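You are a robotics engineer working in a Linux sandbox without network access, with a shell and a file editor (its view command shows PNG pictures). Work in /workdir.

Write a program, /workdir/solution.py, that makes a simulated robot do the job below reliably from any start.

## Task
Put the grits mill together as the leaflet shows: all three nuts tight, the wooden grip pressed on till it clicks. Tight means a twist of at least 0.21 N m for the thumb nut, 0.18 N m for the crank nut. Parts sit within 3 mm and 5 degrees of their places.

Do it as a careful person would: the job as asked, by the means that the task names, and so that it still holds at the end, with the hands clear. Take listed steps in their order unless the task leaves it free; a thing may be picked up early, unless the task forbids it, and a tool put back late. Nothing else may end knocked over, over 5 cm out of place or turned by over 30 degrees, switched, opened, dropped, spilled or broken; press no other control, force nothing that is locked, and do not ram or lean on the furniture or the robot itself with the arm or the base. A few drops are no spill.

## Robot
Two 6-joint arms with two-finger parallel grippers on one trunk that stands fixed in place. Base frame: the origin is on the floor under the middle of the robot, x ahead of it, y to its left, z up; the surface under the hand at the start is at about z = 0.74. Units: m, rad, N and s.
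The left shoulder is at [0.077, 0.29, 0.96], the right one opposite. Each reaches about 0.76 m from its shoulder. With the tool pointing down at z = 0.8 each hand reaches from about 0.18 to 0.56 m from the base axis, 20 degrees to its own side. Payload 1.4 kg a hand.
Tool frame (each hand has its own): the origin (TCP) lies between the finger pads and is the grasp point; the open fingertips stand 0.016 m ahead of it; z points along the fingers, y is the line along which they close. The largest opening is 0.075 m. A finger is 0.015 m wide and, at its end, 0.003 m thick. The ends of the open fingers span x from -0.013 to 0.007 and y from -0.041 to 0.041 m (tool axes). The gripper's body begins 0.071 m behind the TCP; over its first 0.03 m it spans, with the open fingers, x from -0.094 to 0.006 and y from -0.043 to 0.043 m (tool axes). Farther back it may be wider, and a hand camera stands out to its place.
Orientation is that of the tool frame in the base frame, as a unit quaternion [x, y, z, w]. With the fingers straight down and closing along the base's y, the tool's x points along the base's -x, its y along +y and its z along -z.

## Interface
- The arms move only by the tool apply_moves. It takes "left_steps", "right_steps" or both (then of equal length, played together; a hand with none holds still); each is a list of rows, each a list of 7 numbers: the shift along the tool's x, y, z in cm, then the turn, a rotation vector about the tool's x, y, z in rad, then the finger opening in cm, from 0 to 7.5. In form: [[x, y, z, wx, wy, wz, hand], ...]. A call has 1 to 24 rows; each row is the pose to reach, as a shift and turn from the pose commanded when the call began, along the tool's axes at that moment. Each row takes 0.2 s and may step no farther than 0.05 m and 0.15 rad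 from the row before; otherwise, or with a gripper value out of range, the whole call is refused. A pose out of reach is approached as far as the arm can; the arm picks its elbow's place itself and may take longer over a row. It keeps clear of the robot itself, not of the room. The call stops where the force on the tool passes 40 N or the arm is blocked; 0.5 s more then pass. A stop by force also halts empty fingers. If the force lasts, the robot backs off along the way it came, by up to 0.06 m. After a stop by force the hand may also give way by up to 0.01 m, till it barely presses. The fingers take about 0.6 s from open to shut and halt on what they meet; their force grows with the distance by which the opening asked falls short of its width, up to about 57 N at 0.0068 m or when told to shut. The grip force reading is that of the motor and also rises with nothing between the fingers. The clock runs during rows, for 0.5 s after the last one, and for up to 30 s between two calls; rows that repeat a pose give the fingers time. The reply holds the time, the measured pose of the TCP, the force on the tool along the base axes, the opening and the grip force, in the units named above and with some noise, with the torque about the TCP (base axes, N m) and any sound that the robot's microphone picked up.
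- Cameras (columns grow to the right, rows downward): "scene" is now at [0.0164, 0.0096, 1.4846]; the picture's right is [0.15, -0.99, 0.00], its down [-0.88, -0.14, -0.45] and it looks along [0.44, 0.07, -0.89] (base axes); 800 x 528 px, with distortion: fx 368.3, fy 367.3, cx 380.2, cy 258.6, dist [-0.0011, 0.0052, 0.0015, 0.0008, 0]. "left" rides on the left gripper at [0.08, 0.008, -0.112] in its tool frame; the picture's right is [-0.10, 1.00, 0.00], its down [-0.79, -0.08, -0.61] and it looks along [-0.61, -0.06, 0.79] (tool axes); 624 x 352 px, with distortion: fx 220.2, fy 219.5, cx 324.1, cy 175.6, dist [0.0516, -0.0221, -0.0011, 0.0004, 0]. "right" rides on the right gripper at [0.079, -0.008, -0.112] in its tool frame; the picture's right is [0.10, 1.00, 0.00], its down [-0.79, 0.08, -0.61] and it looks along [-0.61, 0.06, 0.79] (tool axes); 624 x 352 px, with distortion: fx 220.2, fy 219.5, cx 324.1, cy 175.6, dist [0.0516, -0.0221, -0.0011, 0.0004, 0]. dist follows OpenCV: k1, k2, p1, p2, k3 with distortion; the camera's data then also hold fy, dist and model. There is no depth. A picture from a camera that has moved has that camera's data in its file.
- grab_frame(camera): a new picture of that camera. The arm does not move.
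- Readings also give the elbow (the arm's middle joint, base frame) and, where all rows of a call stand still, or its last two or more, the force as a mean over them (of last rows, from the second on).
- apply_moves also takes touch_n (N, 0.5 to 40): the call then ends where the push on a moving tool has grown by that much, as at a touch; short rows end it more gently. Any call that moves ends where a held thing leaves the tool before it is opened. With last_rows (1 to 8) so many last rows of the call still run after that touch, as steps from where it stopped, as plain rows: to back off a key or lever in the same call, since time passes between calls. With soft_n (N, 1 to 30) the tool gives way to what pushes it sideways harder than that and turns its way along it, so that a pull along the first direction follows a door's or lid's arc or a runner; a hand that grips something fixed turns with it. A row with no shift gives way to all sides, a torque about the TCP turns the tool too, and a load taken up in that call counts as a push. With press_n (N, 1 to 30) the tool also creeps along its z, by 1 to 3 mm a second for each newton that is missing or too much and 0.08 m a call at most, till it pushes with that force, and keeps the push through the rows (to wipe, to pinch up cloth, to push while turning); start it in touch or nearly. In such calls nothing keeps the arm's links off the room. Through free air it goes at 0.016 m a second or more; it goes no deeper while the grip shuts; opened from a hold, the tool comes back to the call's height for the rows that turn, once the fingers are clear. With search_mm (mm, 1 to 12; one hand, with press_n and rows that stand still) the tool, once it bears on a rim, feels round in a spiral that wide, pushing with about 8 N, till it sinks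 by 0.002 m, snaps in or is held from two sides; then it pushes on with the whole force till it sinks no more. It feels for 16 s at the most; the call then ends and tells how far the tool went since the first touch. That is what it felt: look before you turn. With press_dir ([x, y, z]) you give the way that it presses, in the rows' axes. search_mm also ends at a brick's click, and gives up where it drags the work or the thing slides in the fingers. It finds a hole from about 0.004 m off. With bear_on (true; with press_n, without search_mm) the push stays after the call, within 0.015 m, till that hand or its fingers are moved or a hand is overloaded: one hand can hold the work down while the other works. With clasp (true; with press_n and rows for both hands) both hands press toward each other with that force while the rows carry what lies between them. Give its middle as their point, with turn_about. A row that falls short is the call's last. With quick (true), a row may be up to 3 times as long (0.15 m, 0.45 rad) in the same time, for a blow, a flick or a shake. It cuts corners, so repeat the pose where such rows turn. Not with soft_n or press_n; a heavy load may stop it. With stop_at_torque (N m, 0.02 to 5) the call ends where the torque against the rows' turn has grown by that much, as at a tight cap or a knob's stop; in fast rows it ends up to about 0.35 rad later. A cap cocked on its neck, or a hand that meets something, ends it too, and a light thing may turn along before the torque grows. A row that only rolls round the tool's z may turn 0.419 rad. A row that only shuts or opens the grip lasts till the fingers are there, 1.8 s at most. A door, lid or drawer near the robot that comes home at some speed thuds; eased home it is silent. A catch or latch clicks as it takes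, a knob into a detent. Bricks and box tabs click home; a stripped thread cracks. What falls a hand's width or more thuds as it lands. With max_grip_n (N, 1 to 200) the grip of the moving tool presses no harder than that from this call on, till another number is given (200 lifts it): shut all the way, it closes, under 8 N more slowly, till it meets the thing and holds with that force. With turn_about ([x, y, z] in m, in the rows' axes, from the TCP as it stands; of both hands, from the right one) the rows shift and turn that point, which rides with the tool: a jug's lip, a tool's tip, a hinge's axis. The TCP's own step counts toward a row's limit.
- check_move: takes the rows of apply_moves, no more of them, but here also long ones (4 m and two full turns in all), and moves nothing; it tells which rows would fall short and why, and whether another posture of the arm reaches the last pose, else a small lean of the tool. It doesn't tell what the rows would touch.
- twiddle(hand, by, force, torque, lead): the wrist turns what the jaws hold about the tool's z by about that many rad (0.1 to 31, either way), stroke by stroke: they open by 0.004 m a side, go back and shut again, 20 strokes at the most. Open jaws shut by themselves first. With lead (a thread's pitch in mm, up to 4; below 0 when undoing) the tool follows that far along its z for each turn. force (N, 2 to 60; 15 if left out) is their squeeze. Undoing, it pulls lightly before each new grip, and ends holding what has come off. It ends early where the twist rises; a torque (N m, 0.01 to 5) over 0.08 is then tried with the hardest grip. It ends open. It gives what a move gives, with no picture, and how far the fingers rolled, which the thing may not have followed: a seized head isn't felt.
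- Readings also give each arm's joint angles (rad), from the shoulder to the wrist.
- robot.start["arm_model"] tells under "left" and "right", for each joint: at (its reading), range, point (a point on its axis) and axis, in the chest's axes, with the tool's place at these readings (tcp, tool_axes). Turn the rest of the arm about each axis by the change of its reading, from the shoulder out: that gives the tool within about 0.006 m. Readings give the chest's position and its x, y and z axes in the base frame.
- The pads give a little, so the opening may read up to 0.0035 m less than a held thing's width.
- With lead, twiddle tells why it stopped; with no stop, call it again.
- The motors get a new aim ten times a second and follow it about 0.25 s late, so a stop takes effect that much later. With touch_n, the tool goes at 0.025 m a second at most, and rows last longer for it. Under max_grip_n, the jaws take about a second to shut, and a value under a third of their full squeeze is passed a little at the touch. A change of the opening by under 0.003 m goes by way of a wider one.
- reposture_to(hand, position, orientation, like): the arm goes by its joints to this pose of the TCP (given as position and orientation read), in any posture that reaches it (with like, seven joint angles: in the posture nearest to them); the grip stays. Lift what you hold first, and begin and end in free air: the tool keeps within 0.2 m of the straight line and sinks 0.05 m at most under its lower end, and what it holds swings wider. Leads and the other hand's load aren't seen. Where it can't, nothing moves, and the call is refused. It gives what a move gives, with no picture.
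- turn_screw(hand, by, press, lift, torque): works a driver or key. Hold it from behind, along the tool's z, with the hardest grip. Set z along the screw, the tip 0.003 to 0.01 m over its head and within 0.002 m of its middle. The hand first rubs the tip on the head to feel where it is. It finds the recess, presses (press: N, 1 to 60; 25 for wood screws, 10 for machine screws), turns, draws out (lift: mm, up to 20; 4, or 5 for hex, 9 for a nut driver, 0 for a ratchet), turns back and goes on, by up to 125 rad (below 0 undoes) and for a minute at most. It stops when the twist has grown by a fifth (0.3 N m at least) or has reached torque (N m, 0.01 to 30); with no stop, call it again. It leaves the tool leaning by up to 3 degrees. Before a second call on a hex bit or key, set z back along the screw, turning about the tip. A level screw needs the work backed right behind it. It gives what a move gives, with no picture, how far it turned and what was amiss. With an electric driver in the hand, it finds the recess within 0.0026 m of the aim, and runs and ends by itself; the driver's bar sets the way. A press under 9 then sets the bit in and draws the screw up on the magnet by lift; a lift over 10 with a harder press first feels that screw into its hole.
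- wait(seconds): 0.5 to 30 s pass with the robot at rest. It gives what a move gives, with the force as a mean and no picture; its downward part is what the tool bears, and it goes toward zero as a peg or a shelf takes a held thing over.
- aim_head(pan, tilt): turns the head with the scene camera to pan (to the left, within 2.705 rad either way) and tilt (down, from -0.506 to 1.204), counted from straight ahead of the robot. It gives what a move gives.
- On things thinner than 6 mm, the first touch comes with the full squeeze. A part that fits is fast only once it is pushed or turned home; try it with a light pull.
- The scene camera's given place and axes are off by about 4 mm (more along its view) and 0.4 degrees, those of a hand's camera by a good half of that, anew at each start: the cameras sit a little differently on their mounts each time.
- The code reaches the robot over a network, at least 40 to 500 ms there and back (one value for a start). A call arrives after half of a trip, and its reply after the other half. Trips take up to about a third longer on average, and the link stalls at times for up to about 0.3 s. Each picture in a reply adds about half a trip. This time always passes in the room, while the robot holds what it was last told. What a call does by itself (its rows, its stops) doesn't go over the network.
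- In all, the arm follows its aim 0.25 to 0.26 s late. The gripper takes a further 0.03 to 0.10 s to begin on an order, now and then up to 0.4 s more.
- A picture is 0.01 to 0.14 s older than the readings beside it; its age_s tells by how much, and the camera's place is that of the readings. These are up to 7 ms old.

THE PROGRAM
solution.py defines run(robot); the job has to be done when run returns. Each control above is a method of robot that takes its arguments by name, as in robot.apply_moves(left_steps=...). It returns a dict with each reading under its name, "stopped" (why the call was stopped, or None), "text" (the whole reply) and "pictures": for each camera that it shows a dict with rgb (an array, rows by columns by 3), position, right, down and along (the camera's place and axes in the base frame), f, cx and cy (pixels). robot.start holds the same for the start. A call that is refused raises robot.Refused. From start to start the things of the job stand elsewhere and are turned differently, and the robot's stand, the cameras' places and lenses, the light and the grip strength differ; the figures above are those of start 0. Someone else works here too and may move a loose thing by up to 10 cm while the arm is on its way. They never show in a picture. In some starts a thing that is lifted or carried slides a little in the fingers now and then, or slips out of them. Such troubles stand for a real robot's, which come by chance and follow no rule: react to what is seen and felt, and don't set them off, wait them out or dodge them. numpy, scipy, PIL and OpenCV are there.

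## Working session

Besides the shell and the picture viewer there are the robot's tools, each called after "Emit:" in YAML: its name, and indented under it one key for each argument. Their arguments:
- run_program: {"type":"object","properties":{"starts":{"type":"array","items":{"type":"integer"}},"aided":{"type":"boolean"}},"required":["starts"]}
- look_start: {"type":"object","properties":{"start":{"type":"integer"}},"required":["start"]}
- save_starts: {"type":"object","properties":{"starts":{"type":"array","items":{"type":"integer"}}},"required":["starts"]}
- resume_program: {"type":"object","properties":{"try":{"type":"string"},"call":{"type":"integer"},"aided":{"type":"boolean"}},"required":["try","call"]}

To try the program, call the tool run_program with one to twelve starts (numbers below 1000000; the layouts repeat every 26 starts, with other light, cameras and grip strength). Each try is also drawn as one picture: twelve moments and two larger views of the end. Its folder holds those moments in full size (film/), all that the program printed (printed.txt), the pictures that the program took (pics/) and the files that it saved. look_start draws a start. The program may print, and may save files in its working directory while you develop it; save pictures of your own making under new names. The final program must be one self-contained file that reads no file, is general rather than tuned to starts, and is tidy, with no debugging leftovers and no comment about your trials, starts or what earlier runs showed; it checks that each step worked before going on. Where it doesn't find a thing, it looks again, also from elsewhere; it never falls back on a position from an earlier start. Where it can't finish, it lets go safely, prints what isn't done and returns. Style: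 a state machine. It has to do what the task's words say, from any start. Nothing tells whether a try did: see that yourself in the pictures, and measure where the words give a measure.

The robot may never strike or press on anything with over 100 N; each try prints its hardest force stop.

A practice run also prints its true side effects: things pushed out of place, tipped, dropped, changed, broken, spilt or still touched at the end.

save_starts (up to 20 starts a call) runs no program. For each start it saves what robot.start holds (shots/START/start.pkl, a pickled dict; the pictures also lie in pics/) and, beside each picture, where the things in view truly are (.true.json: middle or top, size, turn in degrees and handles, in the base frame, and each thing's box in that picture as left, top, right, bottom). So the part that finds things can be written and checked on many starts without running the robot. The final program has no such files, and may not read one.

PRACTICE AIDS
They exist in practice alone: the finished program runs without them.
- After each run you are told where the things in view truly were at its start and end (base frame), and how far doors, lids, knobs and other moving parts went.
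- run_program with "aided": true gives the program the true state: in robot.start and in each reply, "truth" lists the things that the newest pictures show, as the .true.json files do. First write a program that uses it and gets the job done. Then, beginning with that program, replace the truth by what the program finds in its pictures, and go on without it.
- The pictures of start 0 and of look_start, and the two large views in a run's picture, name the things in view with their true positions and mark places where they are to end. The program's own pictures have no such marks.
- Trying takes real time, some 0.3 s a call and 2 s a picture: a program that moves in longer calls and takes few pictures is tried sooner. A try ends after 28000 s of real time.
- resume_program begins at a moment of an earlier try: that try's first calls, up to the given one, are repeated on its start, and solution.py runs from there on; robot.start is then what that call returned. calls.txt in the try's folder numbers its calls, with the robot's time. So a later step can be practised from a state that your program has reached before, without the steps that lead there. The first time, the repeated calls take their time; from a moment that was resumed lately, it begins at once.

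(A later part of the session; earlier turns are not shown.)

```bash
cd /workdir/dev/src; cat 50_arm.py
```

```text
# ---------------------------------------------------------------------------- moving an arm

STIFFNESS = np.array([80, 80, 80, 10, 10, 10.0])
SHOULDER_LIFT = np.array([0, -1.0, 0, 0, 0, 0])
PAD = np.array([-0.0015, 0, 0.007])     # the point between the fingers that takes a part
LINE_OF_SIGHT = np.linspace((0.07, 0, -0.096, 0.022), (0.025, 0, -0.022, 0.012), 7)


def eased(count):
    """Shares of a way for about count full steps, with a soft start and end."""
    steps = np.r_[0.5, np.ones(max(int(count), 0)), 0.6, 0.25]
    return np.cumsum(steps) / steps.sum()


class Arm:
    """One arm. Poses are true ones, and the commands lead the joints by their friction."""

    def __init__(self, side, world):
        self.side, self.world, self.link = side, world, world.link
        self.aim, self.opening = forward(side, self.joints)[0], 0.05
        self.lag = np.zeros(6)          # how far the joints fell short in the last nudges
        self.mishaps = []               # the postures in which the present part went wrong
        spot = shoulder(side) + (0.115, 0.11 * SIDES[side], 0.08)
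        self.rest = inverse(side, pointing_down(spot, bearing(side, spot), 0.25))

    @property
    def joints(self):
        return self.link.joints[self.side]

    @property
    def pose(self):
        return self.world.pose(f"{self.side} hand")

    @property
    def held(self):
        return self.world.held.get(self.side)

    @property
    def grasp(self):
        """The tool's pose in the frame of the part that it holds."""
        return inv(self.world.estimate.frame[self.held])

    def reads(self, what):
        return np.asarray(self.link.reading[f"{self.side}_{what}"])

    def solve(self, poses):
        """The joint readings at which the tool truly has these poses."""
        estimate = self.world.estimate
        foot, hand = (inv(estimate.frame[f"{self.side} {node}"]) for node in ("foot", "hand"))
        return inverse(self.side, foot @ poses @ hand) - estimate.joint_errors[self.side]

    def reachable(self, pose):
        """A pose, leant about the fingers as little as it takes to come within reach."""
        axis = turn_z(bearing(self.side, pose[:3, 3]))[:3, 1] @ pose[:3, :3]
        for lean in sorted(np.linspace(-0.4, 0.4, 81), key=abs):
            leant = pose @ from_twist(np.r_[0, 0, 0, lean * axis])
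            if slack(self.solve(leant)) > 0.02:
                return leant
        return pose

    def lead(self, joints, way, force):
        """How far the command must lie from the joints to move them one way and exert a force."""
        far = (UPPER_ARM * np.sin(joints[1]) - 0.35
               + FOREARM * np.sin(joints[1] + joints[2] - ELBOW_BEND))
        up = np.array([0.005, 0.018 + 0.045 * far, 0.010, 0.011, 0.011, 0.009])
        down = np.array([0.005, 0.025 + 0.06 * far, 0.018, 0.011, 0.011, 0.009])
        loads = [(PAD, force * np.ones(3))]
        if self.held:
            loads.append((apply(inv(self.grasp), shape_of(self.held).centre),
                          (0, 0, part_of(self.held).weight)))
        tool = forward(self.side, joints)[0]
        torque = sum(push @ point_rates(self.side, joints, apply(tool, at)) for at, push in loads)
        return (up - down) / 2 + way * (up + down) / 2 + torque / STIFFNESS + self.lag

    def send(self, commands, **options):
        """Command poses as they are read; tells whether a stop on torque ended the move."""
        rows, haste = [self.aim], 3 if options.get("quick") else 1
        for command in commands:
            last = rows[-1]
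            step = to_twist(inv(last) @ command)
            count = int(max(norm(step[:3]) / 0.048, norm(step[3:]) / 0.145) / haste) + 1
            rows += [last @ from_twist(step * (k + 1) / count) for k in range(count)]
        for first in range(1, len(rows), 21):
            batch = rows[first:first + 21]
            twists = [to_twist(inv(self.aim) @ row) for row in batch]
            options[f"{self.side}_steps"] = [
                np.r_[100 * twist[:3], twist[3:], 100 * self.opening].tolist() for twist in twists]
            reply = self.link.call("apply_moves", **options)
            self.aim = batch[-1]
            trouble = reply["stopped"] or ("out of reach" in reply["text"] and "out of reach")
            if trouble:
                self.aim = forward(self.side, self.joints)[0]
                self.link.adrift.update(SIDES)
                if "stop_at_torque" in options and "torque" in trouble:
                    return True
                raise Setback(f"the {self.side} arm stopped: {trouble}")
        return False

    def regain_aim(self):
        """Command the pose where the hand is; where that is refused, it is tried again later."""
        aim = forward(self.side, self.joints + self.lead(self.joints, 0, 0))[0]
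        with suppress(Setback):
            self.link.call("reposture_to", hand=self.side, position=aim[:3, 3].tolist(),
                           orientation=Rotation.from_matrix(aim[:3, :3]).as_quat().tolist(),
                           like=self.reads("joint angles").tolist())
            self.aim = aim
            self.link.adrift.remove(self.side)

    def play(self, postures, force=0.0, **options):
        """Go through joint postures, one to a row."""
        if slack(np.array(postures)).min() < min(0, slack(self.joints) - 0.03):
            raise Setback(f"the {self.side} arm does not reach that far")
        if self.side in self.link.adrift:
            self.regain_aim()
        last, way, commands = self.joints, np.zeros(6), []
        for joints in postures:
            moves = np.abs(joints - last) > 0.0015
            way, last = np.where(moves, np.sign(joints - last), way), np.where(moves, joints, last)
            led = np.clip(joints + self.lead(joints, way, force),
                          JOINT_LOW + 0.015, JOINT_HIGH - 0.015)
            commands.append(forward(self.side, led)[0])
        return self.send(commands + commands[-1:], **options)

    def slide(self, pose, speed=0.015, force=0.0):
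        """Go straight to a pose, by about speed metres a row."""
        start, self.lag = self.pose, np.zeros(6)
        twist = to_twist(inv(start) @ self.reachable(pose))
        shares = eased(max(norm(twist[:3]) / speed, norm(twist[3:]) / 0.1))
        self.play(self.solve(np.array([start @ from_twist(twist * k) for k in shares])), force)

    def reach(self, pose):
        """Go gently to a pose and make up for a miss; tells whether the hand got there."""
        self.slide(pose, 0.008)
        miss = (pose - self.pose)[:3, 3]
        if norm(miss) > 0.003:
            self.slide(shift(*miss / 2) @ pose)
        return norm((pose - self.pose)[:3, 3]) < 0.005

    def descend(self, pose):
        """Go down to a pose in short legs; tells whether nothing held the hand up."""
        start = self.pose
        twist = to_twist(inv(start) @ pose)
        legs = int(norm(twist[:3]) / 0.02) + 1
        for leg in range(legs):
            stop = start @ from_twist(twist * (leg + 1) / legs)
            self.slide(stop, 0.008)
            if self.pose[2, 3] > stop[2, 3] + 0.006:
                return False
        return True

    def haul(self, way):
        """Draw a heavy thing along, easing its weight and pulling harder where the hand lags."""
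        start, pull = self.pose, 10.0
        legs = int(norm(way) / 0.025) + 1
        for leg in range(1, legs + 3):
            stop = shift(*way * min(leg / legs, 1)) @ start
            self.slide(stop, 0.008, pull * unit(way) + (0, 0, 9))
            behind = (stop - self.pose)[:3, 3] @ unit(way)
            pull = np.clip(pull + 150 * behind, 0, 14.5)
            if leg >= legs and behind < 0.008:
                break

    def turn(self, pose, centre, angles, **options):
        """Swing a pose through angles about the vertical through centre."""
        return self.play(self.solve(np.array([spin(centre, angle) @ pose for angle in angles])),
                         **options)

    def relax(self):
        self.play([self.joints])

    def nudge(self, point, miss):
        """Move a point that rides with the tool by a small x, y and yaw, by the wrist alone."""
        rates = np.r_[point_rates(self.side, self.joints, point)[:2, 3:],
                      0.1 * forward(self.side, self.joints)[1][5:, 3:]]
        step = np.linalg.solve(rates.T @ rates + 0.0003 * np.eye(3), rates.T @ (miss * (1, 1, 0.1)))
        goal, wrist = self.joints + np.r_[0, 0, 0, step], np.repeat([0, 1], 3)
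        self.play([goal - run_up * wrist for run_up in (0.012, 0.012, 0.006, 0)])
        self.lag = np.clip(self.lag + 0.8 * (goal - self.joints) * wrist, -0.02, 0.02)

    def sway(self, way):
        """Swing the fingers a small way to both sides by the wrist; gives the share they made."""
        middle, step = self.joints, np.array([0, 0, 0, 0, way / WRIST_TO_TOOL[2], 0])
        ends = []
        for share in (1, -1, 0):
            self.play(self.along(np.array([self.joints, middle + share * step]), 0.03))
            ends.append(self.joints[4])
        return (ends[0] - ends[1]) / (2 * step[4])

    def set_fingers(self, opening):
        self.opening = opening
        self.send([self.aim] * 2)

    def is_empty(self):
        return self.reads("grip_width") < 0.0007

    def grips(self, width):
        return width - 0.0045 < self.reads("grip_width") < width + 0.003 and not self.is_empty()

    def gaps(self, poses, balls, obstacles):
        """The free room round each ball at each pose.

        The robot keeps clear of its own upper arm and stand by the poses as it reads them.
        """
        joints, points = self.solve(poses), np.c_[balls[:, :3], np.ones(len(balls))].T
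        centres, as_read = (np.swapaxes(tool[..., :3, :] @ points, -1, -2)
                            for tool in (poses, forward(self.side, joints)[0]))
        swing, lift = np.moveaxis(joints[..., None, :2], -1, 0)
        upper_arm = np.stack([np.sin(lift) * np.cos(swing),
                              np.sin(lift) * np.sin(swing) * -SIDES[self.side], np.cos(lift)], -1)
        offsets = as_read - shoulder(self.side)
        along = np.clip((offsets * upper_arm).sum(-1, keepdims=True), 0, UPPER_ARM)
        own = np.minimum(norm(offsets - along * upper_arm, axis=-1) - 0.068,
                         stand_distance(as_read) - 0.005)
        return np.minimum(own, obstacles.distance(centres)) - balls[:, 3]

    def strain(self, poses):
        """A cost for how hard poses are to reach, and for how like those that went wrong."""
        joints = self.solve(poses)
        spare = slack(joints)
        cost = (4 * np.maximum(0.4 - spare, 0) + 0.15 * np.abs(joints[..., 5])
                + 0.3 * np.abs(joints[..., 4] - PI / 2))
        likeness = sum(np.exp(-4 * norm(joints - mishap, axis=-1) ** 2) for mishap in self.mishaps)
        return np.where(spare < 0.08, np.inf, cost + np.maximum(likeness, likeness ** 4))

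    def crowding(self, poses, balls, obstacles):
        """A cost for how little room there is round the hand at poses."""
        needed = np.clip(0.4 * balls[:, 3], 0.0006, 0.006)
        gaps = self.gaps(poses, balls, obstacles)
        room, close = (gaps / needed).min(-1), np.clip(1 - gaps / 0.008, 0, 1).sum(-1)
        sight = self.gaps(poses, LINE_OF_SIGHT, obstacles).min(-1)
        cost = 0.4 * np.maximum(3 - room, 0) + 0.08 * close + 1.5 * (sight < 0)
        return np.where(room < 1, np.inf, cost)

    def balls(self):
        """The room that the hand and its load take up."""
        balls = hand_balls(round(max(self.opening, float(self.reads("grip_width"))), 3))
        if self.held:
            points = apply(inv(self.grasp), shape_of(self.held).cloud(0.01))
            balls = np.vstack([balls, at_height(points, 0.002)])
        return balls

    def travel(self, goal):
        """Go to a joint posture, over whatever is in the way."""
        estimate, balls = self.world.estimate, self.balls()
        obstacles = self.world.obstacles(hands=[estimate.pose(side) for side in SIDES
                                                if side != self.side])
        foot, errors = estimate.frame[f"{self.side} foot"], estimate.joint_errors[self.side]
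        best, widest = None, -np.inf
        for first, second in sorted(product((0, 0.12, 0.25, 0.4, 0.6, 0.85), repeat=2), key=sum):
            corners = np.array([self.joints, self.joints + first * SHOULDER_LIFT,
                                goal + second * SHOULDER_LIFT, goal])
            tools = np.array([foot @ forward(self.side, joints + errors)[0]
                              for joints in self.along(corners, 0.05)])
            gaps = self.gaps(tools, balls, obstacles).min(1)
            from_ends = [gaps[end] - 0.002 + 0.2 * norm(tools[:, :3, 3] - tools[end, :3, 3], axis=1)
                         for end in (0, -1)]
            spare = (gaps - np.minimum(np.minimum(*from_ends), 0.025)).min()
            if spare > widest:
                best, widest = corners, spare
            if spare >= 0:
                break
        self.play(self.along(best, 0.1))
        estimate.loosen(self.side, (0.001, 0.0015, 0.0015, 0.002, 0.002, 0.002))

    @staticmethod
    def along(corners, pace):
        lengths = norm(np.diff(corners, axis=0) * (1.2, 1.4, 1, 0.7, 0.8, 0.8), axis=1) + 1e-6
        marks = np.r_[0, np.cumsum(lengths)]
        stops = eased(marks[-1] / pace) * marks[-1]
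        return np.array([np.interp(stops, marks, column) for column in corners.T]).T

    def go(self, pose):
        self.travel(self.solve(self.reachable(pose)))

    def park(self):
        if np.abs(self.joints - self.rest).max() > 0.1:
            self.travel(self.rest)
            self.link.adrift.add(self.side)

    def viewpoint(self, point, distance, aside=0.0):
        """A free pose with the fingers aimed at a point, and how awkward it is."""
        choices = np.array(list(product(np.linspace(-1.8, 1.8, 13), np.linspace(-0.9, 1.1, 11),
                                        (0, 0.04, 0.08))))
        poses = np.array([pointing_down(point, bearing(self.side, point) + yaw, pitch)
                          @ shift(z=-distance - more) for yaw, pitch, more in choices])
        cost = np.abs(choices - (aside, 0.1, 0)) @ (0.4, 1, 10)
        sight = (poses @ self.world.mounts[self.side])[:, :3, 3] - point
        cost += 2 * (point[0] + sight[:, 0] / np.maximum(sight[:, 2], 0.01) * (STAND_TOP - point[2])
                     < STAND_FRONT + 0.01)
        cost[slack(self.solve(poses)) < 0.08] = np.inf
        obstacles = self.world.obstacles()
        for index in np.argsort(cost)[:np.isfinite(cost).sum()]:
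            if self.gaps(poses[index], self.balls(), obstacles).min() > 0.02:
                return poses[index], cost[index]
        return None, np.inf
```

```bash
cd /workdir/dev/src; cat 60_plan.py
```

```text
# ---------------------------------------------------------------------------- planning

APPROACH, RISE = 0.045, 0.05
EASY_PITCH = 0.26           # the lean of the tool that puts the wrist straight over the fingers
YAWS = around(24)
YAW_STEP = YAWS[1]
LONGEST_STROKE = 11         # in steps of yaw
REGRASP_COST, CRAMPED_COST = 3.0, 20.0
CRAMPED_GAP, CRAMPED_LIFTS = 0.008, (0, 0.003, 0.0055, 0.0075)

Grasp = namedtuple("Grasp", "pose width opening dislike")
Move = namedtuple("Move", "arm grasp turn target final")
Station = namedtuple("Station", "poses costs")
Stroke = namedtuple("Stroke", "arm grasp angle cost")


def grasp_at(hold, turn, pitch, gap, lift=0.0, dislike=0.0):
    """The tool's pose in a part's frame, with the fingertips equally deep at any pitch."""
    lift += 0.0071 * (np.cos(pitch) - 1) + max(0.0068 * np.sin(pitch), -0.004 * np.sin(pitch))
    return Grasp(hold.frame @ pointing_down((0, 0, lift), turn, pitch) @ shift(*-PAD),
                 hold.width, hold.width + gap, dislike + abs(pitch - EASY_PITCH))


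@cache
def grasps_of(name, cramped=False):
    """The grasps at which only the pads meet a part; cramped ones are narrow and shallow."""
    part, tree = part_of(name), cKDTree(shape_of(name).cloud(0.002))
    gap, lifts, fine = (CRAMPED_GAP, CRAMPED_LIFTS, 0.06) if cramped else (part.gap, [0], 0.12)

    def room(grasp, opening):
        balls = hand_balls(opening)
        return (tree.query(apply(grasp.pose, balls[:, :3]))[0] - balls[:, 3]).min()

    grasps = [grasp_at(hold, turn, EASY_PITCH + step, gap, lift,
                       150 * lift + 0.8 * (hold is not part.holds[0]))
              for hold, lift in product(part.holds, lifts) for turn in around(hold.turns)
              for step in (np.arange(-1.2, 0.9, fine) if hold.frame[2, 2] ** 2 > 0.5
                           else np.arange(-0.6, 0.3, 0.2))]
    return [grasp for grasp in grasps
            if room(grasp, grasp.opening) > 0.001 and room(grasp, grasp.width) > -0.002]


def own_turns(name):
    """The turns about its own axis that leave a part as it was."""
    period = part_of(name).period
    return np.array([turn_z(yaw) for yaw in (around(round(2 * PI / period)) if period else YAWS)])


class Planner:
    """Chooses hands, grasps and places."""

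    def __init__(self, world, arms):
        self.world, self.arms = world, arms

    def station(self, grasps, poses, obstacles, rise=RISE):
        """What it costs to take or leave a part, by arm, grasp and pose of the part."""
        tools = poses @ np.array([grasp.pose for grasp in grasps])[:, None]
        dislike = np.array([[grasp.dislike] for grasp in grasps])
        balls = hand_balls(grasps[0].opening)
        downward = (tools[..., 2, 2] < -0.4) & (np.abs(tools[..., 2, 1]) < 0.5)
        tools, costs = tools[downward], np.full((len(self.arms), *downward.shape), np.inf)
        for arm, table in zip(self.arms, costs):
            cost = np.max([arm.strain(stop) for stop in
                           (tools, tools @ shift(z=-APPROACH), shift(z=rise) @ tools)], axis=0)
            reached = np.isfinite(cost)
            cost[reached] += arm.crowding(tools[reached], balls, obstacles)
            table[downward] = cost + np.abs(tools[:, 2, 1])
        return Station(poses, costs + dislike)

    def at_seat(self, name, grasps, obstacles):
        """The station in the mill. Nuts and hexagons need room there for a sixth of a turn."""
        part = part_of(name)
        turns = own_turns(name) if part.period == PI else np.array([turn_z(yaw) for yaw in YAWS])
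        poses, costs = self.station(grasps, self.world.seat(name) @ turns, obstacles,
                                    part.clear - part.seat)
        if part.tight or part.gates[-1].keyed:
            costs = np.max([np.roll(costs, step, -1) for step in range(5)], axis=0)
        slant = np.array([[tilt_of(grasp.pose @ turn_x(PI))] for grasp in grasps])
        return Station(poses, costs + 8 * bool(part.tight) * np.maximum(slant - 0.4, 0))

    def on_ground(self, name, grasps, spots, rests, obstacles):
        """Pairs of stations: to leave a part on the ground, perhaps askew, and to take it again."""
        world, part = self.world, part_of(name)
        tilts = (0, 0.2, -0.2) if len(part.rests) > 1 and not part.period else (0,)
        for spot, rest in product(spots, rests):
            period = part.period or 2 * PI * (abs(np.sin(rest)) > 0.1)
            for yaw in around(max(1, round(period / 0.8)), period):
                pose, turns = world.resting(name, turn_z(yaw) @ turn_x(rest), spot), own_turns(name)
                poses = np.array([world.resting(name, pose @ turn @ turn_y(tilt), spot)
                                  for tilt in tilts for turn in turns])
                costs = self.station(grasps, poses, obstacles).costs
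                yield (Station(poses, costs + 4 * np.repeat(np.abs(tilts), len(turns))),
                       Station(poses[:len(turns)], costs[..., :len(turns)]))

    def next_move(self, name, lane=None):
        """The first move on a part's way into the mill, or out of the base's lane if given."""
        lowest, best = np.inf, None
        for cost, move, enough in self.moves(name, lane):
            if cost < lowest:
                lowest, best = cost, move
            if lowest < enough:
                break
        if best is None:
            raise Setback(f"no grasp brings the {name} on")
        return best

    def moves(self, name, lane):
        """Moves from an ever wider search, each with its cost and the cost that ends the search.

        A part that can only be had with a cramped grasp is first moved into the open.
        """
        world, part = self.world, part_of(name)
        obstacles, spots = world.obstacles(without=[name]), self.free_spots(name, lane)
        for cramped in (False, True):
            grasps, relays = grasps_of(name, cramped), []
            start = self.station(grasps, world.pose(name) @ own_turns(name), obstacles)
            usable = np.isfinite(start.costs).any((0, 2))
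            if not usable.any():
                continue
            if cramped:
                grasps = list(compress(grasps, usable))
                start = start._replace(costs=start.costs[:, usable])
            seat = None if cramped or lane is not None else self.at_seat(name, grasps, obstacles)
            for count, rests, enough in ((0, (), 2 + REGRASP_COST),
                                         (6, part.rests[:1], 4 * REGRASP_COST),
                                         (3, part.rests[1:], CRAMPED_COST)):
                relays += self.on_ground(name, grasps, spots[:count], rests, obstacles)
                cost, station = self.route(start, relays, seat)
                if np.isfinite(cost):
                    both = start.costs.min(-1) + station.costs.min(-1)
                    arm, grasp = np.unravel_index(both.argmin(), both.shape)
                    move = Move(self.arms[arm], grasps[grasp],
                                own_turns(name)[start.costs[arm, grasp].argmin()],
                                station.poses[station.costs[arm, grasp].argmin()], station is seat)
                    yield cost + cramped * CRAMPED_COST, move, enough + cramped * CRAMPED_COST

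    @staticmethod
    def route(start, relays, seat):
        """The cost and the first station of the cheapest way to the seat, or else to the ground."""
        stations = [leave for leave, _ in relays] + ([seat] if seat else [])
        if not stations:
            return np.inf, None
        leave = np.array([station.costs.min(-1).ravel() for station in stations])
        take = np.array([station.costs.min(-1).ravel()
                         for station in [start] + [take for _, take in relays]])
        steps, onward = (take[:, None] + leave).min(-1), np.zeros(len(stations))
        if seat:
            onward[:-1] = np.inf
            for _ in range(3):
                onward[:-1] = REGRASP_COST + (steps[1:] + onward).min(1)
        totals = steps[0] + onward
        return totals.min(), stations[totals.argmin()]

    def lane_distance(self, points, lanes):
        """How close the base comes to points when it is drawn along each lane."""
        base = self.world.pose("base")
        moves = np.linspace(0, 1, 7)[:, None, None] * np.asarray(lanes)[..., None, None, :]
        local = (points[:, :2] - base[:2, 3] - moves) @ base[:2, :2]
        return norm(np.maximum(np.abs(local) - (0.078, 0.05), 0), axis=-1).min(-2) - 0.022

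    def free_spots(self, name, lane=None):
        """Spots with level ground and room for a part, the handiest first."""
        world, radius = self.world, max(shape_of(name).radius, shape_of(name).height / 2)
        spots = GRID[::3, ::3].reshape(-1, 2)
        others = np.vstack([apply(world.pose(other), shape_of(other).cloud(0.01))[:, :2]
                            for other in world.things if other not in [name, *BOARDS]])
        room = np.minimum(cKDTree(others).query(spots)[0], world.table.inset(spots)) - radius
        if lane is not None:
            room = np.minimum(room, self.lane_distance(spots, lane) - radius - 0.03)
        rings = at_height(spots, TABLE)[:, None] + circle(radius + 0.012, 0, 12)
        reach = np.array([norm(spots - shoulder(side)[:2], axis=1) for side in SIDES])
        cost = (np.maximum(reach.max(0), 0.5) + 2 * np.abs(reach.min(0) - 0.36)
                - 4 * np.minimum(room, 0.08))
        cost[(room < 0.02) | (np.ptp(world.ground(name, rings), axis=1) > 0)] = np.inf
        chosen = []
        while np.isfinite(cost.min()) and len(chosen) < 6:
            chosen.append(spots[cost.argmin()])
            cost[norm(spots - chosen[-1], axis=1) < 0.07] = np.inf
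        return chosen

    def in_lane(self, lanes):
        """For each loose part, whether it is in the way of the base along each lane."""
        world = self.world
        return {name: self.lane_distance(apply(world.pose(name), shape_of(name).cloud(0.02)),
                                         lanes).min(-1) < 0.02 for name in world.loose()}

    def lane(self):
        """The shift that brings the base within good reach of both arms; None if it is there."""
        world, base = self.world, self.world.pose("base")
        lanes = np.array([(0, 0), *product(range(-30, 5), range(-10, 10))]) / 100
        reach = [norm(base[:2, 3] + lanes - shoulder(side)[:2], axis=1) for side in SIDES]
        beyond = np.maximum(np.sort(reach, 0).T - (0.39, 0.49), 0)
        if beyond[0].max() < 0.03:
            return None
        corners = apply(base, oblong(-100, 100, 72, 22, 0) / 1000)[:, :2]
        cost = (5 * beyond.sum(1) + norm(lanes, axis=1) + 0.02 * sum(self.in_lane(lanes).values())
                + 50 * np.maximum(0.012 - world.table.inset(corners + lanes[:, None]).min(1), 0))
        for board in BOARDS:
            room = self.lane_distance(apply(world.pose(board), SHAPES["board"].points[::9]), lanes)
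            cost += 50 * np.maximum(min(0.015, room[0].min()) - room.min(1), 0)
        best = lanes[cost.argmin()]
        return best if norm(best) > 0.035 and cost.min() < cost[0] - 0.08 else None

    def shove(self, name, grasps, way):
        """The move that takes a thing a level way, or as much of it as one grasp can."""
        pose, obstacles = self.world.pose(name), self.world.obstacles(without=[name])
        for share in (1, 0.5, 0.25):
            poses = np.array([shift(*way * share * k) @ pose for k in (0, 0.33, 0.67, 1)])
            costs = self.station(grasps, poses, obstacles, 0).costs.max(-1)
            if np.isfinite(costs.min()):
                arm, grasp = np.unravel_index(costs.argmin(), costs.shape)
                return Move(self.arms[arm], grasps[grasp], np.eye(4), poses[-1], False)
        raise Setback(f"no hand has room to move the {name}")

    def stroke(self, name, grasps, angle, arms, hands=()):
        """The grasp that turns a part in the mill by as much of an angle as can be."""
        pose, obstacles = self.world.pose(name), self.world.obstacles([name], hands)
        angles = np.linspace(0, angle, int(abs(angle) / YAW_STEP) + 2)
        tools = (np.array([pose @ turn_z(step) for step in angles])
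                 @ np.array([grasp.pose for grasp in grasps])[:, None])
        balls, strokes = hand_balls(grasps[0].opening), []
        for arm in arms:
            costs = np.maximum(arm.strain(tools), arm.strain(tools @ shift(z=-APPROACH)))
            reached = np.isfinite(costs)
            costs[reached] += arm.crowding(tools[reached], balls, obstacles)
            costs = np.maximum.accumulate(costs, 1) + 4 * np.log(angle / (angles + 1e-3 * angle))
            strokes += [Stroke(arm, grasp, angles[1 + cost[1:].argmin()],
                               cost[1:].min() + 3 * grasp.dislike)
                        for grasp, cost in zip(grasps, costs)]
        best = min(strokes, key=lambda stroke: stroke.cost)
        if np.isinf(best.cost):
            raise Setback(f"no hand has room to turn the {name}")
        return best

    def nut_stroke(self, name, arms, hands=(), steps=LONGEST_STROKE, across=None):
        """A stroke on a nut in the mill, with the fingers closing along across if that is given."""
        grasps = [grasp_at(part_of(name).holds[0], yaw, EASY_PITCH + step, part_of(name).gap)
                  for yaw in YAWS for step in (0, -0.15, 0.2)]
        if across is not None:
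            grasps = [grasp for grasp in grasps
                      if abs((self.world.pose(name) @ grasp.pose)[:3, 1] @ across) > 0.97]
        return self.stroke(name, grasps, -steps * YAW_STEP, arms, hands)

    def crank_hold(self):
        """How to hold the crank's pin clear of the other hand, after turning it by an angle."""
        world, turner = self.world, self.nut_stroke("crank nut", self.arms)
        arm = next(arm for arm in self.arms if arm is not turner.arm)
        obstacles = world.obstacles(["crank"], [
            world.pose("crank nut") @ turn_z(share * turner.angle) @ turner.grasp.pose
            for share in np.linspace(0.15, 0.85, 5)])
        grasps = [grasp_at(CRANK_PIN, PI + turn, pitch, 0.02) for turn in np.linspace(-1.2, 1.2, 9)
                  for pitch in (0.7, 0.9, 1.1, 1.3)]
        tools = (np.array([world.pose("crank") @ turn_z(yaw) for yaw in YAWS])
                 @ np.array([grasp.pose for grasp in grasps])[:, None])
        costs = np.maximum(arm.strain(tools), arm.strain(tools @ shift(z=-APPROACH)))
        costs += 2 * arm.crowding(tools, hand_balls(0.03), obstacles)
        costs += 0.8 * (YAWS > 0) + 0.1 * np.abs(wrap(YAWS))
        if np.isinf(costs.min()):
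            raise Setback("no hand has room to hold the crank")
        grasp, yaw = np.unravel_index(costs.argmin(), costs.shape)
        return Stroke(arm, grasps[grasp], wrap(YAWS[yaw]), costs.min())
```

```bash
cd /workdir/dev/src; cat 70_job.py
```

```text
# ---------------------------------------------------------------------------- the job

State = enum.Enum("State", "SURVEY CALIBRATE CHOOSE SEARCH DRAW_BASE FIND TOPPLE PICK SET_DOWN "
                           "INSERT PRESS LET_GO CHECK HOLD_CRANK SCREW EASE_CRANK STRAIGHTEN "
                           "INSPECT RECOVER GIVE_UP DONE")
OUTER_PARTS = ["pan", "case", "thumb nut 1", "thumb nut 2", "hopper", "crank", "crank nut", "grip"]
MOST_SETBACKS, MOST_VISITS, MOST_TIME = 6, 16, 3000


class Job(Worker):
    """The state machine: each state's method does its step and gives the next state."""

    def __init__(self, robot):
        super().__init__(robot)
        self.state, self.todo, self.tightened = State.SURVEY, list(LEAFLET), set()
        self.setbacks, self.visits = Counter(), Counter()
        self.lane = None            # the shift that the base still has to make
        self.move = None            # what is being done with the part
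        self.origin = None          # where it was taken from

    def run(self):
        while self.state is not State.DONE:
            self.step()

    def step(self):
        self.visits[self.name, self.state] += 1
        if (self.visits[self.name, self.state] > MOST_VISITS
                or self.setbacks[self.name] > MOST_SETBACKS or self.link.reading["t"] > MOST_TIME):
            self.state = State.GIVE_UP
        try:
            self.state = getattr(self, self.state.name.lower())()
        except Setback as setback:
            print(f"{self.name}: {setback}")
            self.setbacks[self.name] += 1
            self.arm.mishaps.append(self.arm.joints)
            self.state = State.RECOVER

    # ------------------------------------------------------------------------ getting ready

    def survey(self):
        """Find the table, the boards, the base and the parts from above."""
        world, eyes, tries = self.world, self.eyes, self.setbacks["base"]
        self.use(None)
        self.link.call("aim_head", pan=0.05 + 0.06 * tries * (-1) ** tries, tilt=1.05)
        view = eyes.take_picture("scene")
        eyes.balance_white(view, at_height(GRID[42:112:2, 80:330:2].reshape(-1, 2), TABLE))
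        eyes.find_table(view)
        world.things = []
        for name in [*BOARDS, "base"]:
            if not eyes.recognise(view, name):
                raise Setback(f"the {name} is not to be seen")
        world.mill = ["base"]
        self.overlook()
        return State.CALIBRATE

    def calibrate(self):
        """Learn each arm's errors from two looks at the base."""
        for arm, aside in product(self.arms, (0.5, -0.5)):
            self.look_at(self.world.middle("base"), 0.13, [arm], aside)
        return State.CHOOSE

    def choose(self):
        """Take up the leaflet's next part, once all are found and the base is within reach."""
        if not self.todo:
            self.name = "spindle"
            return State.STRAIGHTEN
        world, self.lane = self.world, None
        self.overlook()
        missing = [name for name in self.todo if name not in world.things]
        if missing:
            self.name = missing[0]
            return State.SEARCH
        if world.mill == ["base"] and self.visits["base", State.DRAW_BASE] < 5:
            self.lane = self.planner.lane()
        if self.lane is None:
            self.name = self.todo[0]
            return State.CHECK if self.name in world.mill else State.FIND
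        in_the_way = [name for name, found in self.planner.in_lane(self.lane).items() if found]
        self.name = max(in_the_way, key=lambda name: shape_of(name).height, default="base")
        return State.FIND if in_the_way else State.DRAW_BASE

    def search(self):
        """Look over the table with the hands, from where the part was last seen outward."""
        world, name, table = self.world, self.name, self.world.table
        spots = [np.array([table.front + x, y, TABLE + 0.02]) for x in (-0.02, 0.18, 0.38)
                 for y in np.linspace(table.right + 0.12, table.left - 0.12, 6)]
        if name in world.things:
            spots.sort(key=lambda spot: norm(spot - world.middle(name)))
        for spot in spots:
            view = self.look_at(spot, 0.12, self.arms, SIDEWAYS[self.setbacks[name] % 3])
            if view and self.recognise(view, name, spot):
                return State.CHOOSE
        self.setbacks[name] += 1
        raise Setback("it is nowhere to be seen")

    def draw_base(self):
        """Slide the base nearer by its boss."""
        world = self.world
        arm, grasp, _, target, _ = self.planner.shove("base", grasps_of("base"), self.lane)
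        self.take_hold("base", arm, grasp)
        in_hand = inv(arm.pose) @ world.pose("base")
        arm.haul((target - world.pose("base"))[:3, 3] * (1, 1, 0))
        self.check_grip()
        world.put("base", None, world.resting("base", levelled(arm.pose @ in_hand)), FLAT)
        self.release(arm)
        self.look_at_mill()
        return State.CHOOSE

    # ------------------------------------------------------------------------ moving a part

    def find(self):
        """Look closely at the part."""
        world, name = self.world, self.name
        spot = world.middle(name)
        view = self.look_at(spot, shape_of(name).height / 2 + 0.06, self.arms,
                            SIDEWAYS[self.setbacks[name] % 3])
        if not (view and self.recognise(view, name, spot)):
            return State.SEARCH
        if norm(world.middle(name) - spot) > 0.05:
            return State.FIND
        if self.is_fast():
            self.mount(name, max(world.off_seat(name)[2, 3], 0), UNCHECKED)
            return self.go_on(needs_screwing=self.part.tight)
        return State.TOPPLE if name == "crank" and tilt_of(world.pose(name)) > 1 else State.PICK

    def topple(self):
        """Tip a crank that lies on its side back onto its face, by the rim of its hub."""
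        pose = self.world.pose("crank")
        face = unit(pose[:3, 2] * (1, 1, 0))
        rim = Hold(inv(pose) @ shift(*pose[:3, 3] + 0.024 * face + (0, 0, 0.012)), 0.002)
        arm, grasp, _, target, _ = self.planner.shove(
            "crank", [grasp_at(rim, yaw, EASY_PITCH, 0) for yaw in YAWS], -0.036 * face)
        self.use(arm)
        arm.opening = grasp.opening
        arm.go(pose @ grasp.pose @ shift(z=-APPROACH))
        if arm.reach(pose @ grasp.pose):
            arm.slide(target @ grasp.pose, 0.004)
        self.release(arm)
        return State.FIND

    def pick(self):
        """Take the part and lift it."""
        world, name = self.world, self.name
        self.move = arm, grasp, turn, _, final = self.planner.next_move(name, self.lane)
        self.take_hold(name, arm, grasp._replace(pose=turn @ grasp.pose))
        self.origin = world.pose(name) @ turn
        off = to_twist(inv(self.origin @ grasp.pose) @ arm.pose) * (1, 0, 1, 0, 1, 0)
        world.put(name, f"{arm.side} hand", arm.pose @ inv(grasp.pose @ from_twist(off)), IN_HAND,
                  arm.pose @ shift(*PAD))
        world.held[arm.side] = name
        arm.slide(self.way_out(self.origin) @ arm.pose)
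        self.check_grip()
        return State.INSERT if final else State.SET_DOWN

    def set_down(self):
        """Leave the part on the ground, out of the way or for a better grasp."""
        world, arm, target = self.world, self.arm, self.move.target
        arm.go(self.way_out(target) @ target @ arm.grasp)
        self.eyes.follow(self.eyes.look(arm.side), self.name, SLID, arm.grasp @ shift(*PAD))
        arm.slide(shift(z=-0.015) @ self.way_out(target) @ target @ arm.grasp)
        arm.descend(shift(z=-0.002) @ target @ arm.grasp)
        world.put(self.name, None, world.pose(self.name), UNEVEN)
        self.release(arm)
        return State.FIND if self.lane is None and target is not self.origin else State.CHOOSE

    def insert(self):
        """Bring the part over its seat and down through each tight spot."""
        arm, part, self.link.clicked = self.arm, self.part, False
        arm.go(shift(z=part.clear - part.seat) @ self.move.target @ arm.grasp)
        self.look_at_mill()
        arm.slide(self.over_seat(max(part.clear - 0.008, part.gates[0].height + HOVER)))
        for gate in part.gates:
            self.lower(gate.height + HOVER)
            self.pass_gate(gate)
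        if self.name == "grip":
            return State.PRESS
        if not part.tight:
            self.lower(part.seat - 0.002)
        return State.LET_GO

    def press(self):
        """Push the grip on, harder each time, till it clicks; a fresh hold frees a cocked one."""
        arm, home = self.arm, self.over_seat(self.part.seat - 0.002)
        for forces in ((0, 4, 8), (4, 8, 12), (8, 14, 18), (12, 22)):
            for force in forces:
                arm.slide(home, 0.004, (0, 0, -force))
                if self.link.clicked:
                    return State.LET_GO
            if self.is_fast():
                self.take_fresh_hold()
                home = shift(z=-0.004) @ arm.pose
        raise Setback("it does not click")

    def let_go(self):
        """Leave the part in the mill."""
        self.mount(self.name, max(self.world.off_seat(self.name)[2, 3], 0), UNCHECKED)
        self.release(self.arm)
        return State.CHECK

    def check(self):
        """See that the part sits in its place, from other sides too if it seems not to."""
        world, name = self.world, self.name
        rise = world.off_seat(name)[2, 3]
        for aside in SIDEWAYS:
            self.mount(name, rise, UNCHECKED)
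            if aside or norm(self.arm.pose[:3, 3] - world.middle(name)) > 0.15:
                view = self.look_at(world.middle(name), 0.09, self.arms, aside)
            else:
                view = self.look_at_mill()
            if view and self.sits(view, name, 0.011 if self.part.tight else 0.004):
                break
        else:
            world.mill.remove(name)
            self.tightened.discard(name)
            raise Setback("it does not sit in its place")
        screwed_home = name in self.tightened and self.sits(view, name)
        return self.go_on(needs_screwing=self.part.tight and not screwed_home)

    def go_on(self, needs_screwing):
        """What follows for a part that is in its place."""
        name = self.name
        if needs_screwing:
            self.tightened.discard(name)
            return State.HOLD_CRANK if name == "crank nut" else State.SCREW
        if name == "grip" and not self.link.clicked:
            return State.GIVE_UP
        if name != "crank":
            self.mount(name, 0, SEATED)
        self.todo.remove(name)
        for arm in self.arms:
            arm.mishaps.clear()
        return State.CHOOSE

    def sits(self, view, name, most_rise=0.003):
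        off = self.world.off_seat(name)
        most_tilt = 0.087 + DROOP * (name == "crank" and "crank nut" in self.todo)
        return ((view.scores.get(name) or 0) > BORNE_OUT and norm(off[:2, 3]) < 0.004
                and off[2, 3] < most_rise and tilt_of(off) < most_tilt)

    # ------------------------------------------------------------------------ the nuts

    def hold_crank(self):
        """Swing the crank toward the free hand, which then holds its pin."""
        world, hold = self.world, self.planner.crank_hold()
        if not hold.angle:
            self.take_hold("crank", hold.arm, hold.grasp)
            self.holder = hold.arm
            return State.SCREW
        arm, grasp, angle, _ = self.planner.stroke(
            "crank", grasps_of("crank"), hold.angle, self.arms)
        self.take_hold("crank", arm, grasp)
        arm.turn(arm.pose, world.pose("crank")[:3, 3], angle * eased(abs(angle) / 0.1))
        world.estimate.frame["crank"] = turn_z(angle) @ world.estimate.frame["crank"]
        self.release(arm)
        self.look_at_mill()
        return State.HOLD_CRANK

    def screw(self):
        """Run the nut down stroke by stroke, and wring it tight where it stops."""
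        world, name = self.world, self.name
        arm, grasp, sweep, _ = self.planner.nut_stroke(
            name, [arm for arm in self.arms if arm is not self.holder],
            [self.holder.pose] if self.holder else [])
        self.take_hold(name, arm, grasp)
        centre, rise = world.seat(name)[:3, 3], np.clip(world.off_seat(name)[2, 3], 0, 0.007)
        home = world.seat(name) @ turn_z(yaw_of(world.off_seat(name))) @ grasp.pose
        stopped, frictions, turned = False, [], 0.0
        while name not in self.tightened:
            if turned > rise / THREAD + 25:
                raise Setback("it does not come tight")
            start = shift(z=max(rise - turned * THREAD, 0)) @ home
            if turned:
                back = wrap(yaw_of(arm.pose @ inv(start)) + 2) - 2
                arm.set_fingers(grasp.width + 0.011)
                arm.turn(start, centre, back * (1 - eased(-back / 0.35)), quick=True)
                self.close()
            if stopped:
                stopped = False
                if self.wring(start, centre, np.median(frictions or 0.1)) > 1.25 * self.part.tight:
                    self.tightened.add(name)
            else:
                stopped = arm.turn(start, centre, sweep * eased(-sweep / 0.135),
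                                   force=(0, 0, -1.5), stop_at_torque=0.27)
                frictions += [] if stopped else [arm.reads("torque")[2]]
            turned += max(2 - wrap(yaw_of(arm.pose @ inv(start)) + 2), 0.5)
        self.mount(name, 0, UNCHECKED)
        if self.holder:
            return State.EASE_CRANK
        self.release(arm)
        return State.CHECK

    def ease_crank(self):
        """Bring the crank back to the middle of its play on the spindle, which the nut holds."""
        arm, holder = self.arm, self.holder
        self.take_fresh_hold(pause=3)
        holder.turn(holder.pose, self.world.pose("crank")[:3, 3], -CRANK_PLAY * eased(3))
        self.mount("crank", 0, SEATED)
        self.release(arm)
        self.release(holder)
        self.holder = None
        return State.CHECK

    # ------------------------------------------------------------------------ the end

    def straighten(self):
        """Push the spindle upright in its bearing with one finger; the grip left it leaning."""
        world, nut = self.world, "crank nut"

        def miss():
            return (world.pose("base")[:3, 3] - world.middle(nut)) * (1, 1, 0)

        if self.visits[self.name, State.STRAIGHTEN] > 3 or norm(miss()) < 0.0012:
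            return State.INSPECT
        arm, grasp, _, _ = self.planner.nut_stroke(nut, self.arms, steps=1, across=unit(miss()))
        self.close_in(nut, arm, grasp)
        start = arm.pose
        way = start[:3, 1] * np.sign(start[:3, 1] @ miss())
        for push in (grasp.opening - grasp.width) / 2 + np.arange(0.002, 0.016, 0.0015):
            arm.slide(shift(*way * push) @ start, 0.003)
            self.look_at_mill()
            if miss() @ way < -0.0008:
                break
        arm.slide(shift(*way * 0.002) @ start, 0.004)
        self.release(arm)
        self.look_at_mill()
        return State.STRAIGHTEN

    def inspect(self):
        """See from several sides that the parts still sit in their places, and stand back."""
        world, unseen = self.world, OUTER_PARTS
        for aside, arm in product(SIDEWAYS, self.arms):
            if unseen and self.look_at(world.middle(unseen[-1]), 0.1, [arm], aside):
                view = self.look_at_mill()
                unseen = [name for name in unseen if not self.sits(view, name)]
        self.use(None)
        print(f"Not seen in place: {', '.join(unseen)}" if unseen else "The mill is together.")
        return State.DONE

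    def recover(self):
        """Get free after a setback, and start that part afresh."""
        world, arm = self.world, self.arm
        if arm.held and not arm.is_empty() and not self.is_fast():
            arm.slide(shift(z=-0.02) @ self.way_out(world.pose(self.name)) @ arm.pose)
            if self.move.final and self.setbacks[self.name] % 2:
                return State.INSERT
            self.move = self.move._replace(target=self.origin, final=False)
            return State.SET_DOWN
        if arm.held and self.move.final and norm(world.off_seat(self.name)[:2, 3]) < 0.01:
            self.mount(self.name, 0.006 * bool(self.part.tight), UNCHECKED)
        elif arm.held:
            world.put(self.name, None, world.resting(self.name, world.pose(self.name)), UNEVEN)
        self.release(arm)
        if self.holder:
            self.release(self.holder)
            self.holder = None
        return State.CHOOSE if world.mill else State.SURVEY

    def give_up(self):
        """Put back what is held, take the hands away and tell what is left."""
        try:
            if self.arm.held and not self.arm.is_empty() and not self.is_fast():
                self.move = self.move._replace(target=self.origin)
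                self.recover()
                self.set_down()
            self.recover()
            self.use(None)
        except Setback as setback:
            print(f"{self.name}: {setback}")
        print("Not done:", ", ".join(self.todo))
        return State.DONE


def run(robot):
    Job(robot).run()
```

```bash
cd /workdir/dev/src; cat 40_world.py; grep -n "def hand_balls" -A28 *.py | cut -d- -f3- ; grep -n "STAND" *.py
```

```text
# ---------------------------------------------------------------------------- what is where

class Link:
    """The robot and its newest readings."""

    def __init__(self, robot):
        self.robot, self.joints, self.clicked = robot, {}, False
        self.adrift = set(SIDES)        # the arms whose commanded pose is not known
        self.note(robot.start)

    def note(self, reading):
        self.reading = reading
        sounds = reading.get("text", "").partition("heard:")[2]
        self.clicked |= "click" in sounds or "snap" in sounds
        self.clicked &= "pop" not in sounds
        for side in SIDES:
            self.joints[side] = np.delete(reading[f"{side}_joint angles"], 2)
        return reading

    def call(self, control, **arguments):
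        try:
            return self.note(getattr(self.robot, control)(**arguments))
        except self.robot.Refused as refusal:
            raise Setback(f"{control} was refused: {refusal}") from refusal

    def picture(self, camera):
        return self.robot.grab_frame(camera=camera)["pictures"][camera]


def stand_distance(points):
    x, z = points[..., 0], points[..., 2]
    return np.hypot(np.maximum(x - STAND_FRONT, 0), z - np.clip(z, STAND_BOTTOM, STAND_TOP))


class Obstacles:
    """A cloud of points, the table, the robot's stand and any wall beside the table."""
    FAR = 0.08

    def __init__(self, cloud, table):
        self.tree, self.table = cKDTree(cloud, balanced_tree=False), table

    def distance(self, points):
        y, z = points[..., 1], points[..., 2]
        walls = np.minimum(self.table.left - y, y - self.table.right)
        things = self.tree.query(points, eps=0.05, distance_upper_bound=self.FAR)[0]
        return np.min([things, stand_distance(points), walls, z - TABLE], axis=0)


CELL, FARTHEST = 0.004, 0.8
GRID = np.dstack(np.meshgrid(np.arange(0.13, 0.95, CELL), np.arange(-0.8, 0.85, CELL),
                             indexing="ij"))


def at_height(spots, z):
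    return np.concatenate([spots, np.full((*spots.shape[:-1], 1), z)], -1)


class Table:
    """The table's edges. At the back it ends where the leaflet or a wall stands on it."""

    def __init__(self, cells):
        xs, ys = GRID[:, 0, 0], GRID[0, :, 1]
        self.front = xs[cells.mean(1) > 0.1].min()
        self.right, self.left = ys[cells.mean(0) > 0.1][[0, -1]]
        self.back = np.c_[(cells * xs[:, None]).max(0), ys][(ys > self.right + 0.03)
                                                            & (ys < self.left - 0.03)]
        self.cloud = np.vstack([at_height(self.back + (0.45 * height, 0), TABLE + height)
                                for height in np.arange(0, 0.3, 0.01)])

    def inset(self, spots):
        """How far spots lie from the nearest edge."""
        x, y = spots[..., 0], spots[..., 1]
        back = np.interp(y, self.back[:, 1], self.back[:, 0])
        return np.min([x - self.front, back - x, y - self.right, self.left - y], axis=0)

    def bears(self, spots):
        """Whether things may lie at spots; the robot's stand may hide the front of the table."""
        x, y = spots[..., 0], spots[..., 1]
        return ((np.maximum(self.inset(spots), self.inset(spots + (0.06, 0))) > 0)
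                & (x < FARTHEST) & (y > self.right + 0.02) & (y < self.left - 0.02))


def put_thing(estimate, name, parent, pose, spread, axes=None):
    """Set a thing at a pose, with doubt along axes: by default level ones through its middle."""
    if axes is None:
        axes = shift(*apply(pose, shape_of(name).centre))
    estimate.put(name, parent, inv(estimate.pose(parent)) @ pose)
    estimate.loosen(name, spread, inv(pose) @ axes)
    if not part_of(name).period:
        roll = estimate.slot[name].stop - 1
        estimate.covariance[roll] = estimate.covariance[:, roll] = 0


class World:
    """Where the things and the arms truly are, as far as the pictures have shown it."""

    def __init__(self, link):
        self.link = link
        self.estimate = estimate = Estimate(link.joints)
        self.things, self.mill = [], []
        self.held = {}
        self.mounts = {}
        self.table = Table(np.ones(GRID.shape[:2], bool))
        estimate.put("head", None, np.eye(4))
        estimate.put("scene camera", "head", np.eye(4), (0.004, 0.004, 0.006, 0.007, 0.007, 0.007))
        for side in SIDES:
            given = View(side, link.reading["pictures"][side]).given
            self.mounts[side] = inv(forward(side, link.joints[side])[0]) @ given
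            estimate.put(f"{side} foot", None, np.eye(4))
            estimate.loosen(f"{side} foot", [0.005] * 3 + [0.004] * 3, shift(*shoulder(side)))
            estimate.put(side, f"{side} foot", None, (0.006, 0.005, 0.005, 0.03, 0.03, 0.03))
            estimate.put(f"{side} hand", side, np.eye(4))
            estimate.put(f"{side} camera", f"{side} hand", self.mounts[side],
                         (0.0025, 0.0025, 0.003, 0.004, 0.004, 0.004))

    def pose(self, name):
        return self.estimate.pose(name)

    def middle(self, name):
        return apply(self.pose(name), shape_of(name).centre)

    def seat(self, name):
        return self.pose(part_of(name).host) @ seat_on_host(name)

    def off_seat(self, name):
        """A part's pose, counted from its seat."""
        return inv(self.seat(name)) @ self.pose(name)

    def height(self, name):
        return part_of(name).seat + self.off_seat(name)[2, 3]

    def put(self, name, parent, pose, spread, axes=None):
        put_thing(self.estimate, name, parent, pose, spread, axes)
        if name not in self.things:
            self.things.append(name)

    def loose(self):
        return [name for name in self.things
                if name in LEAFLET and name not in [*self.mill, *self.held.values()]]

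    def obstacles(self, without=(), hands=()):
        """What is in the way: the things that nobody holds, and hands at the given poses."""
        clouds = [apply(self.pose(name), shape_of(name).cloud(0.003)) for name in self.things
                  if name not in [*without, *self.held.values()]]
        balls, ways = hand_balls(0.04)[:, None], unit(np.array(list(product((-1, 0, 1), repeat=3))))
        clouds += [apply(hand, balls[..., :3] + balls[..., 3:] * ways).reshape(-1, 3)
                   for hand in hands]
        return Obstacles(np.vstack([self.table.cloud, *clouds]), self.table)

    def ground(self, name, points):
        """The height of what would bear the named thing at each point."""
        height = np.full(points.shape[:-1], TABLE)
        for slab in self.things:
            if kind_of(slab) in SLABS and name in LEAFLET:
                *halves, top = SLABS[kind_of(slab)]
                over = (np.abs(apply(inv(self.pose(slab)), points)[..., :2]) < halves).all(-1)
                height[over] = TABLE + top
        return height

    def resting(self, name, pose, spot=None):
        """A pose let down onto the ground, with the thing's middle over spot."""
        if spot is not None:
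            pose = shift(*(spot[:2] - apply(pose, shape_of(name).centre)[:2])) @ pose
        points = apply(pose, shape_of(name).points)
        return shift(z=(self.ground(name, points) - points[:, 2]).max()) @ pose

    def hovering(self, name, pose):
        """How far a tilted thing is from touching what would have to prop it up."""
        points = apply(pose, shape_of(name).points)
        ground = self.ground(name, points)
        gaps = [(points[:, 2] - level)[ground == level].min() for level in np.unique(ground)]
        askew = min(abs(tilt_of(pose) - abs(rest)) for rest in part_of(name).rests)
        return min(2 * shape_of(name).radius * askew, np.ptp(gaps) or np.inf)

    def settle(self, name):
        """Take into account that a loose thing touches the ground."""
        points = apply(self.pose(name), shape_of(name).points)
        lowest = points[:, 2].argmin()
        drop = self.ground(name, points)[lowest] - points[lowest, 2]
        if abs(drop) < 0.005:
            self.estimate.raise_point(name, points[lowest], drop)

    def downhill(self, name, spot, margin):
        """The way that the ground falls under a thing at a spot; zero where it is level."""
        ring = circle(shape_of(name).radius + margin, 0)
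        heights = self.ground(name, ring + np.r_[spot[:2], TABLE])
        return unit((heights.max() - heights) @ ring)
20_shapes.py:250:def hand_balls(opening):
    """The room that a hand takes up: its body, camera, bracket, wrist and fingers."""
    balls = (filled(21, (-96, 9), (-60, 60), (-110, -67))
             + filled(6, (-96, -84), (-51, 51), (-81, -69))
             + filled(21, (66, 108), (-30, 30), (-142, -100))
             + filled(18, (-20, 90), (-24, 24), (-148, -112))
             + filled(40, (-90, 4), (-45, 45), (-190, -95))
             + filled(50, (-94, 6), (-50, 50), (-280, -140)))
    for z in (13.5, 10, 6, 1, -5, -12, -21, -32, -45, -60):
        radius = np.interp(z, (-60, -13, 13.5), (14, 4, 1.5))
        back = np.interp(z, (-60, 13.5), (-80, -7))
        balls += [(x, way * (500 * opening + radius), z, radius)
                  for x, _ in filled(radius, (back, 6)) for way in (1, -1)]
    balls += [(-86, way * (500 * opening + y), -55, 6) for y in (6, 18) for way in (1, -1)]
    return np.array(balls) / 1000

10_base.py:26:STAND_FRONT, STAND_BOTTOM, STAND_TOP = 0.168, 0.79, 0.866       # the slab that bears the arms
40_world.py:32:    return np.hypot(np.maximum(x - STAND_FRONT, 0), z - np.clip(z, STAND_BOTTOM, STAND_TOP))
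50_arm.py:288:        cost += 2 * (point[0] + sight[:, 0] / np.maximum(sight[:, 2], 0.01) * (STAND_TOP - point[2])
50_arm.py:289:                     < STAND_FRONT + 0.01)
65_skills.py:156:        under = STAND_FRONT + 0.005 - apply(pose, shape_of(self.name).points)[:, 0].min()
```

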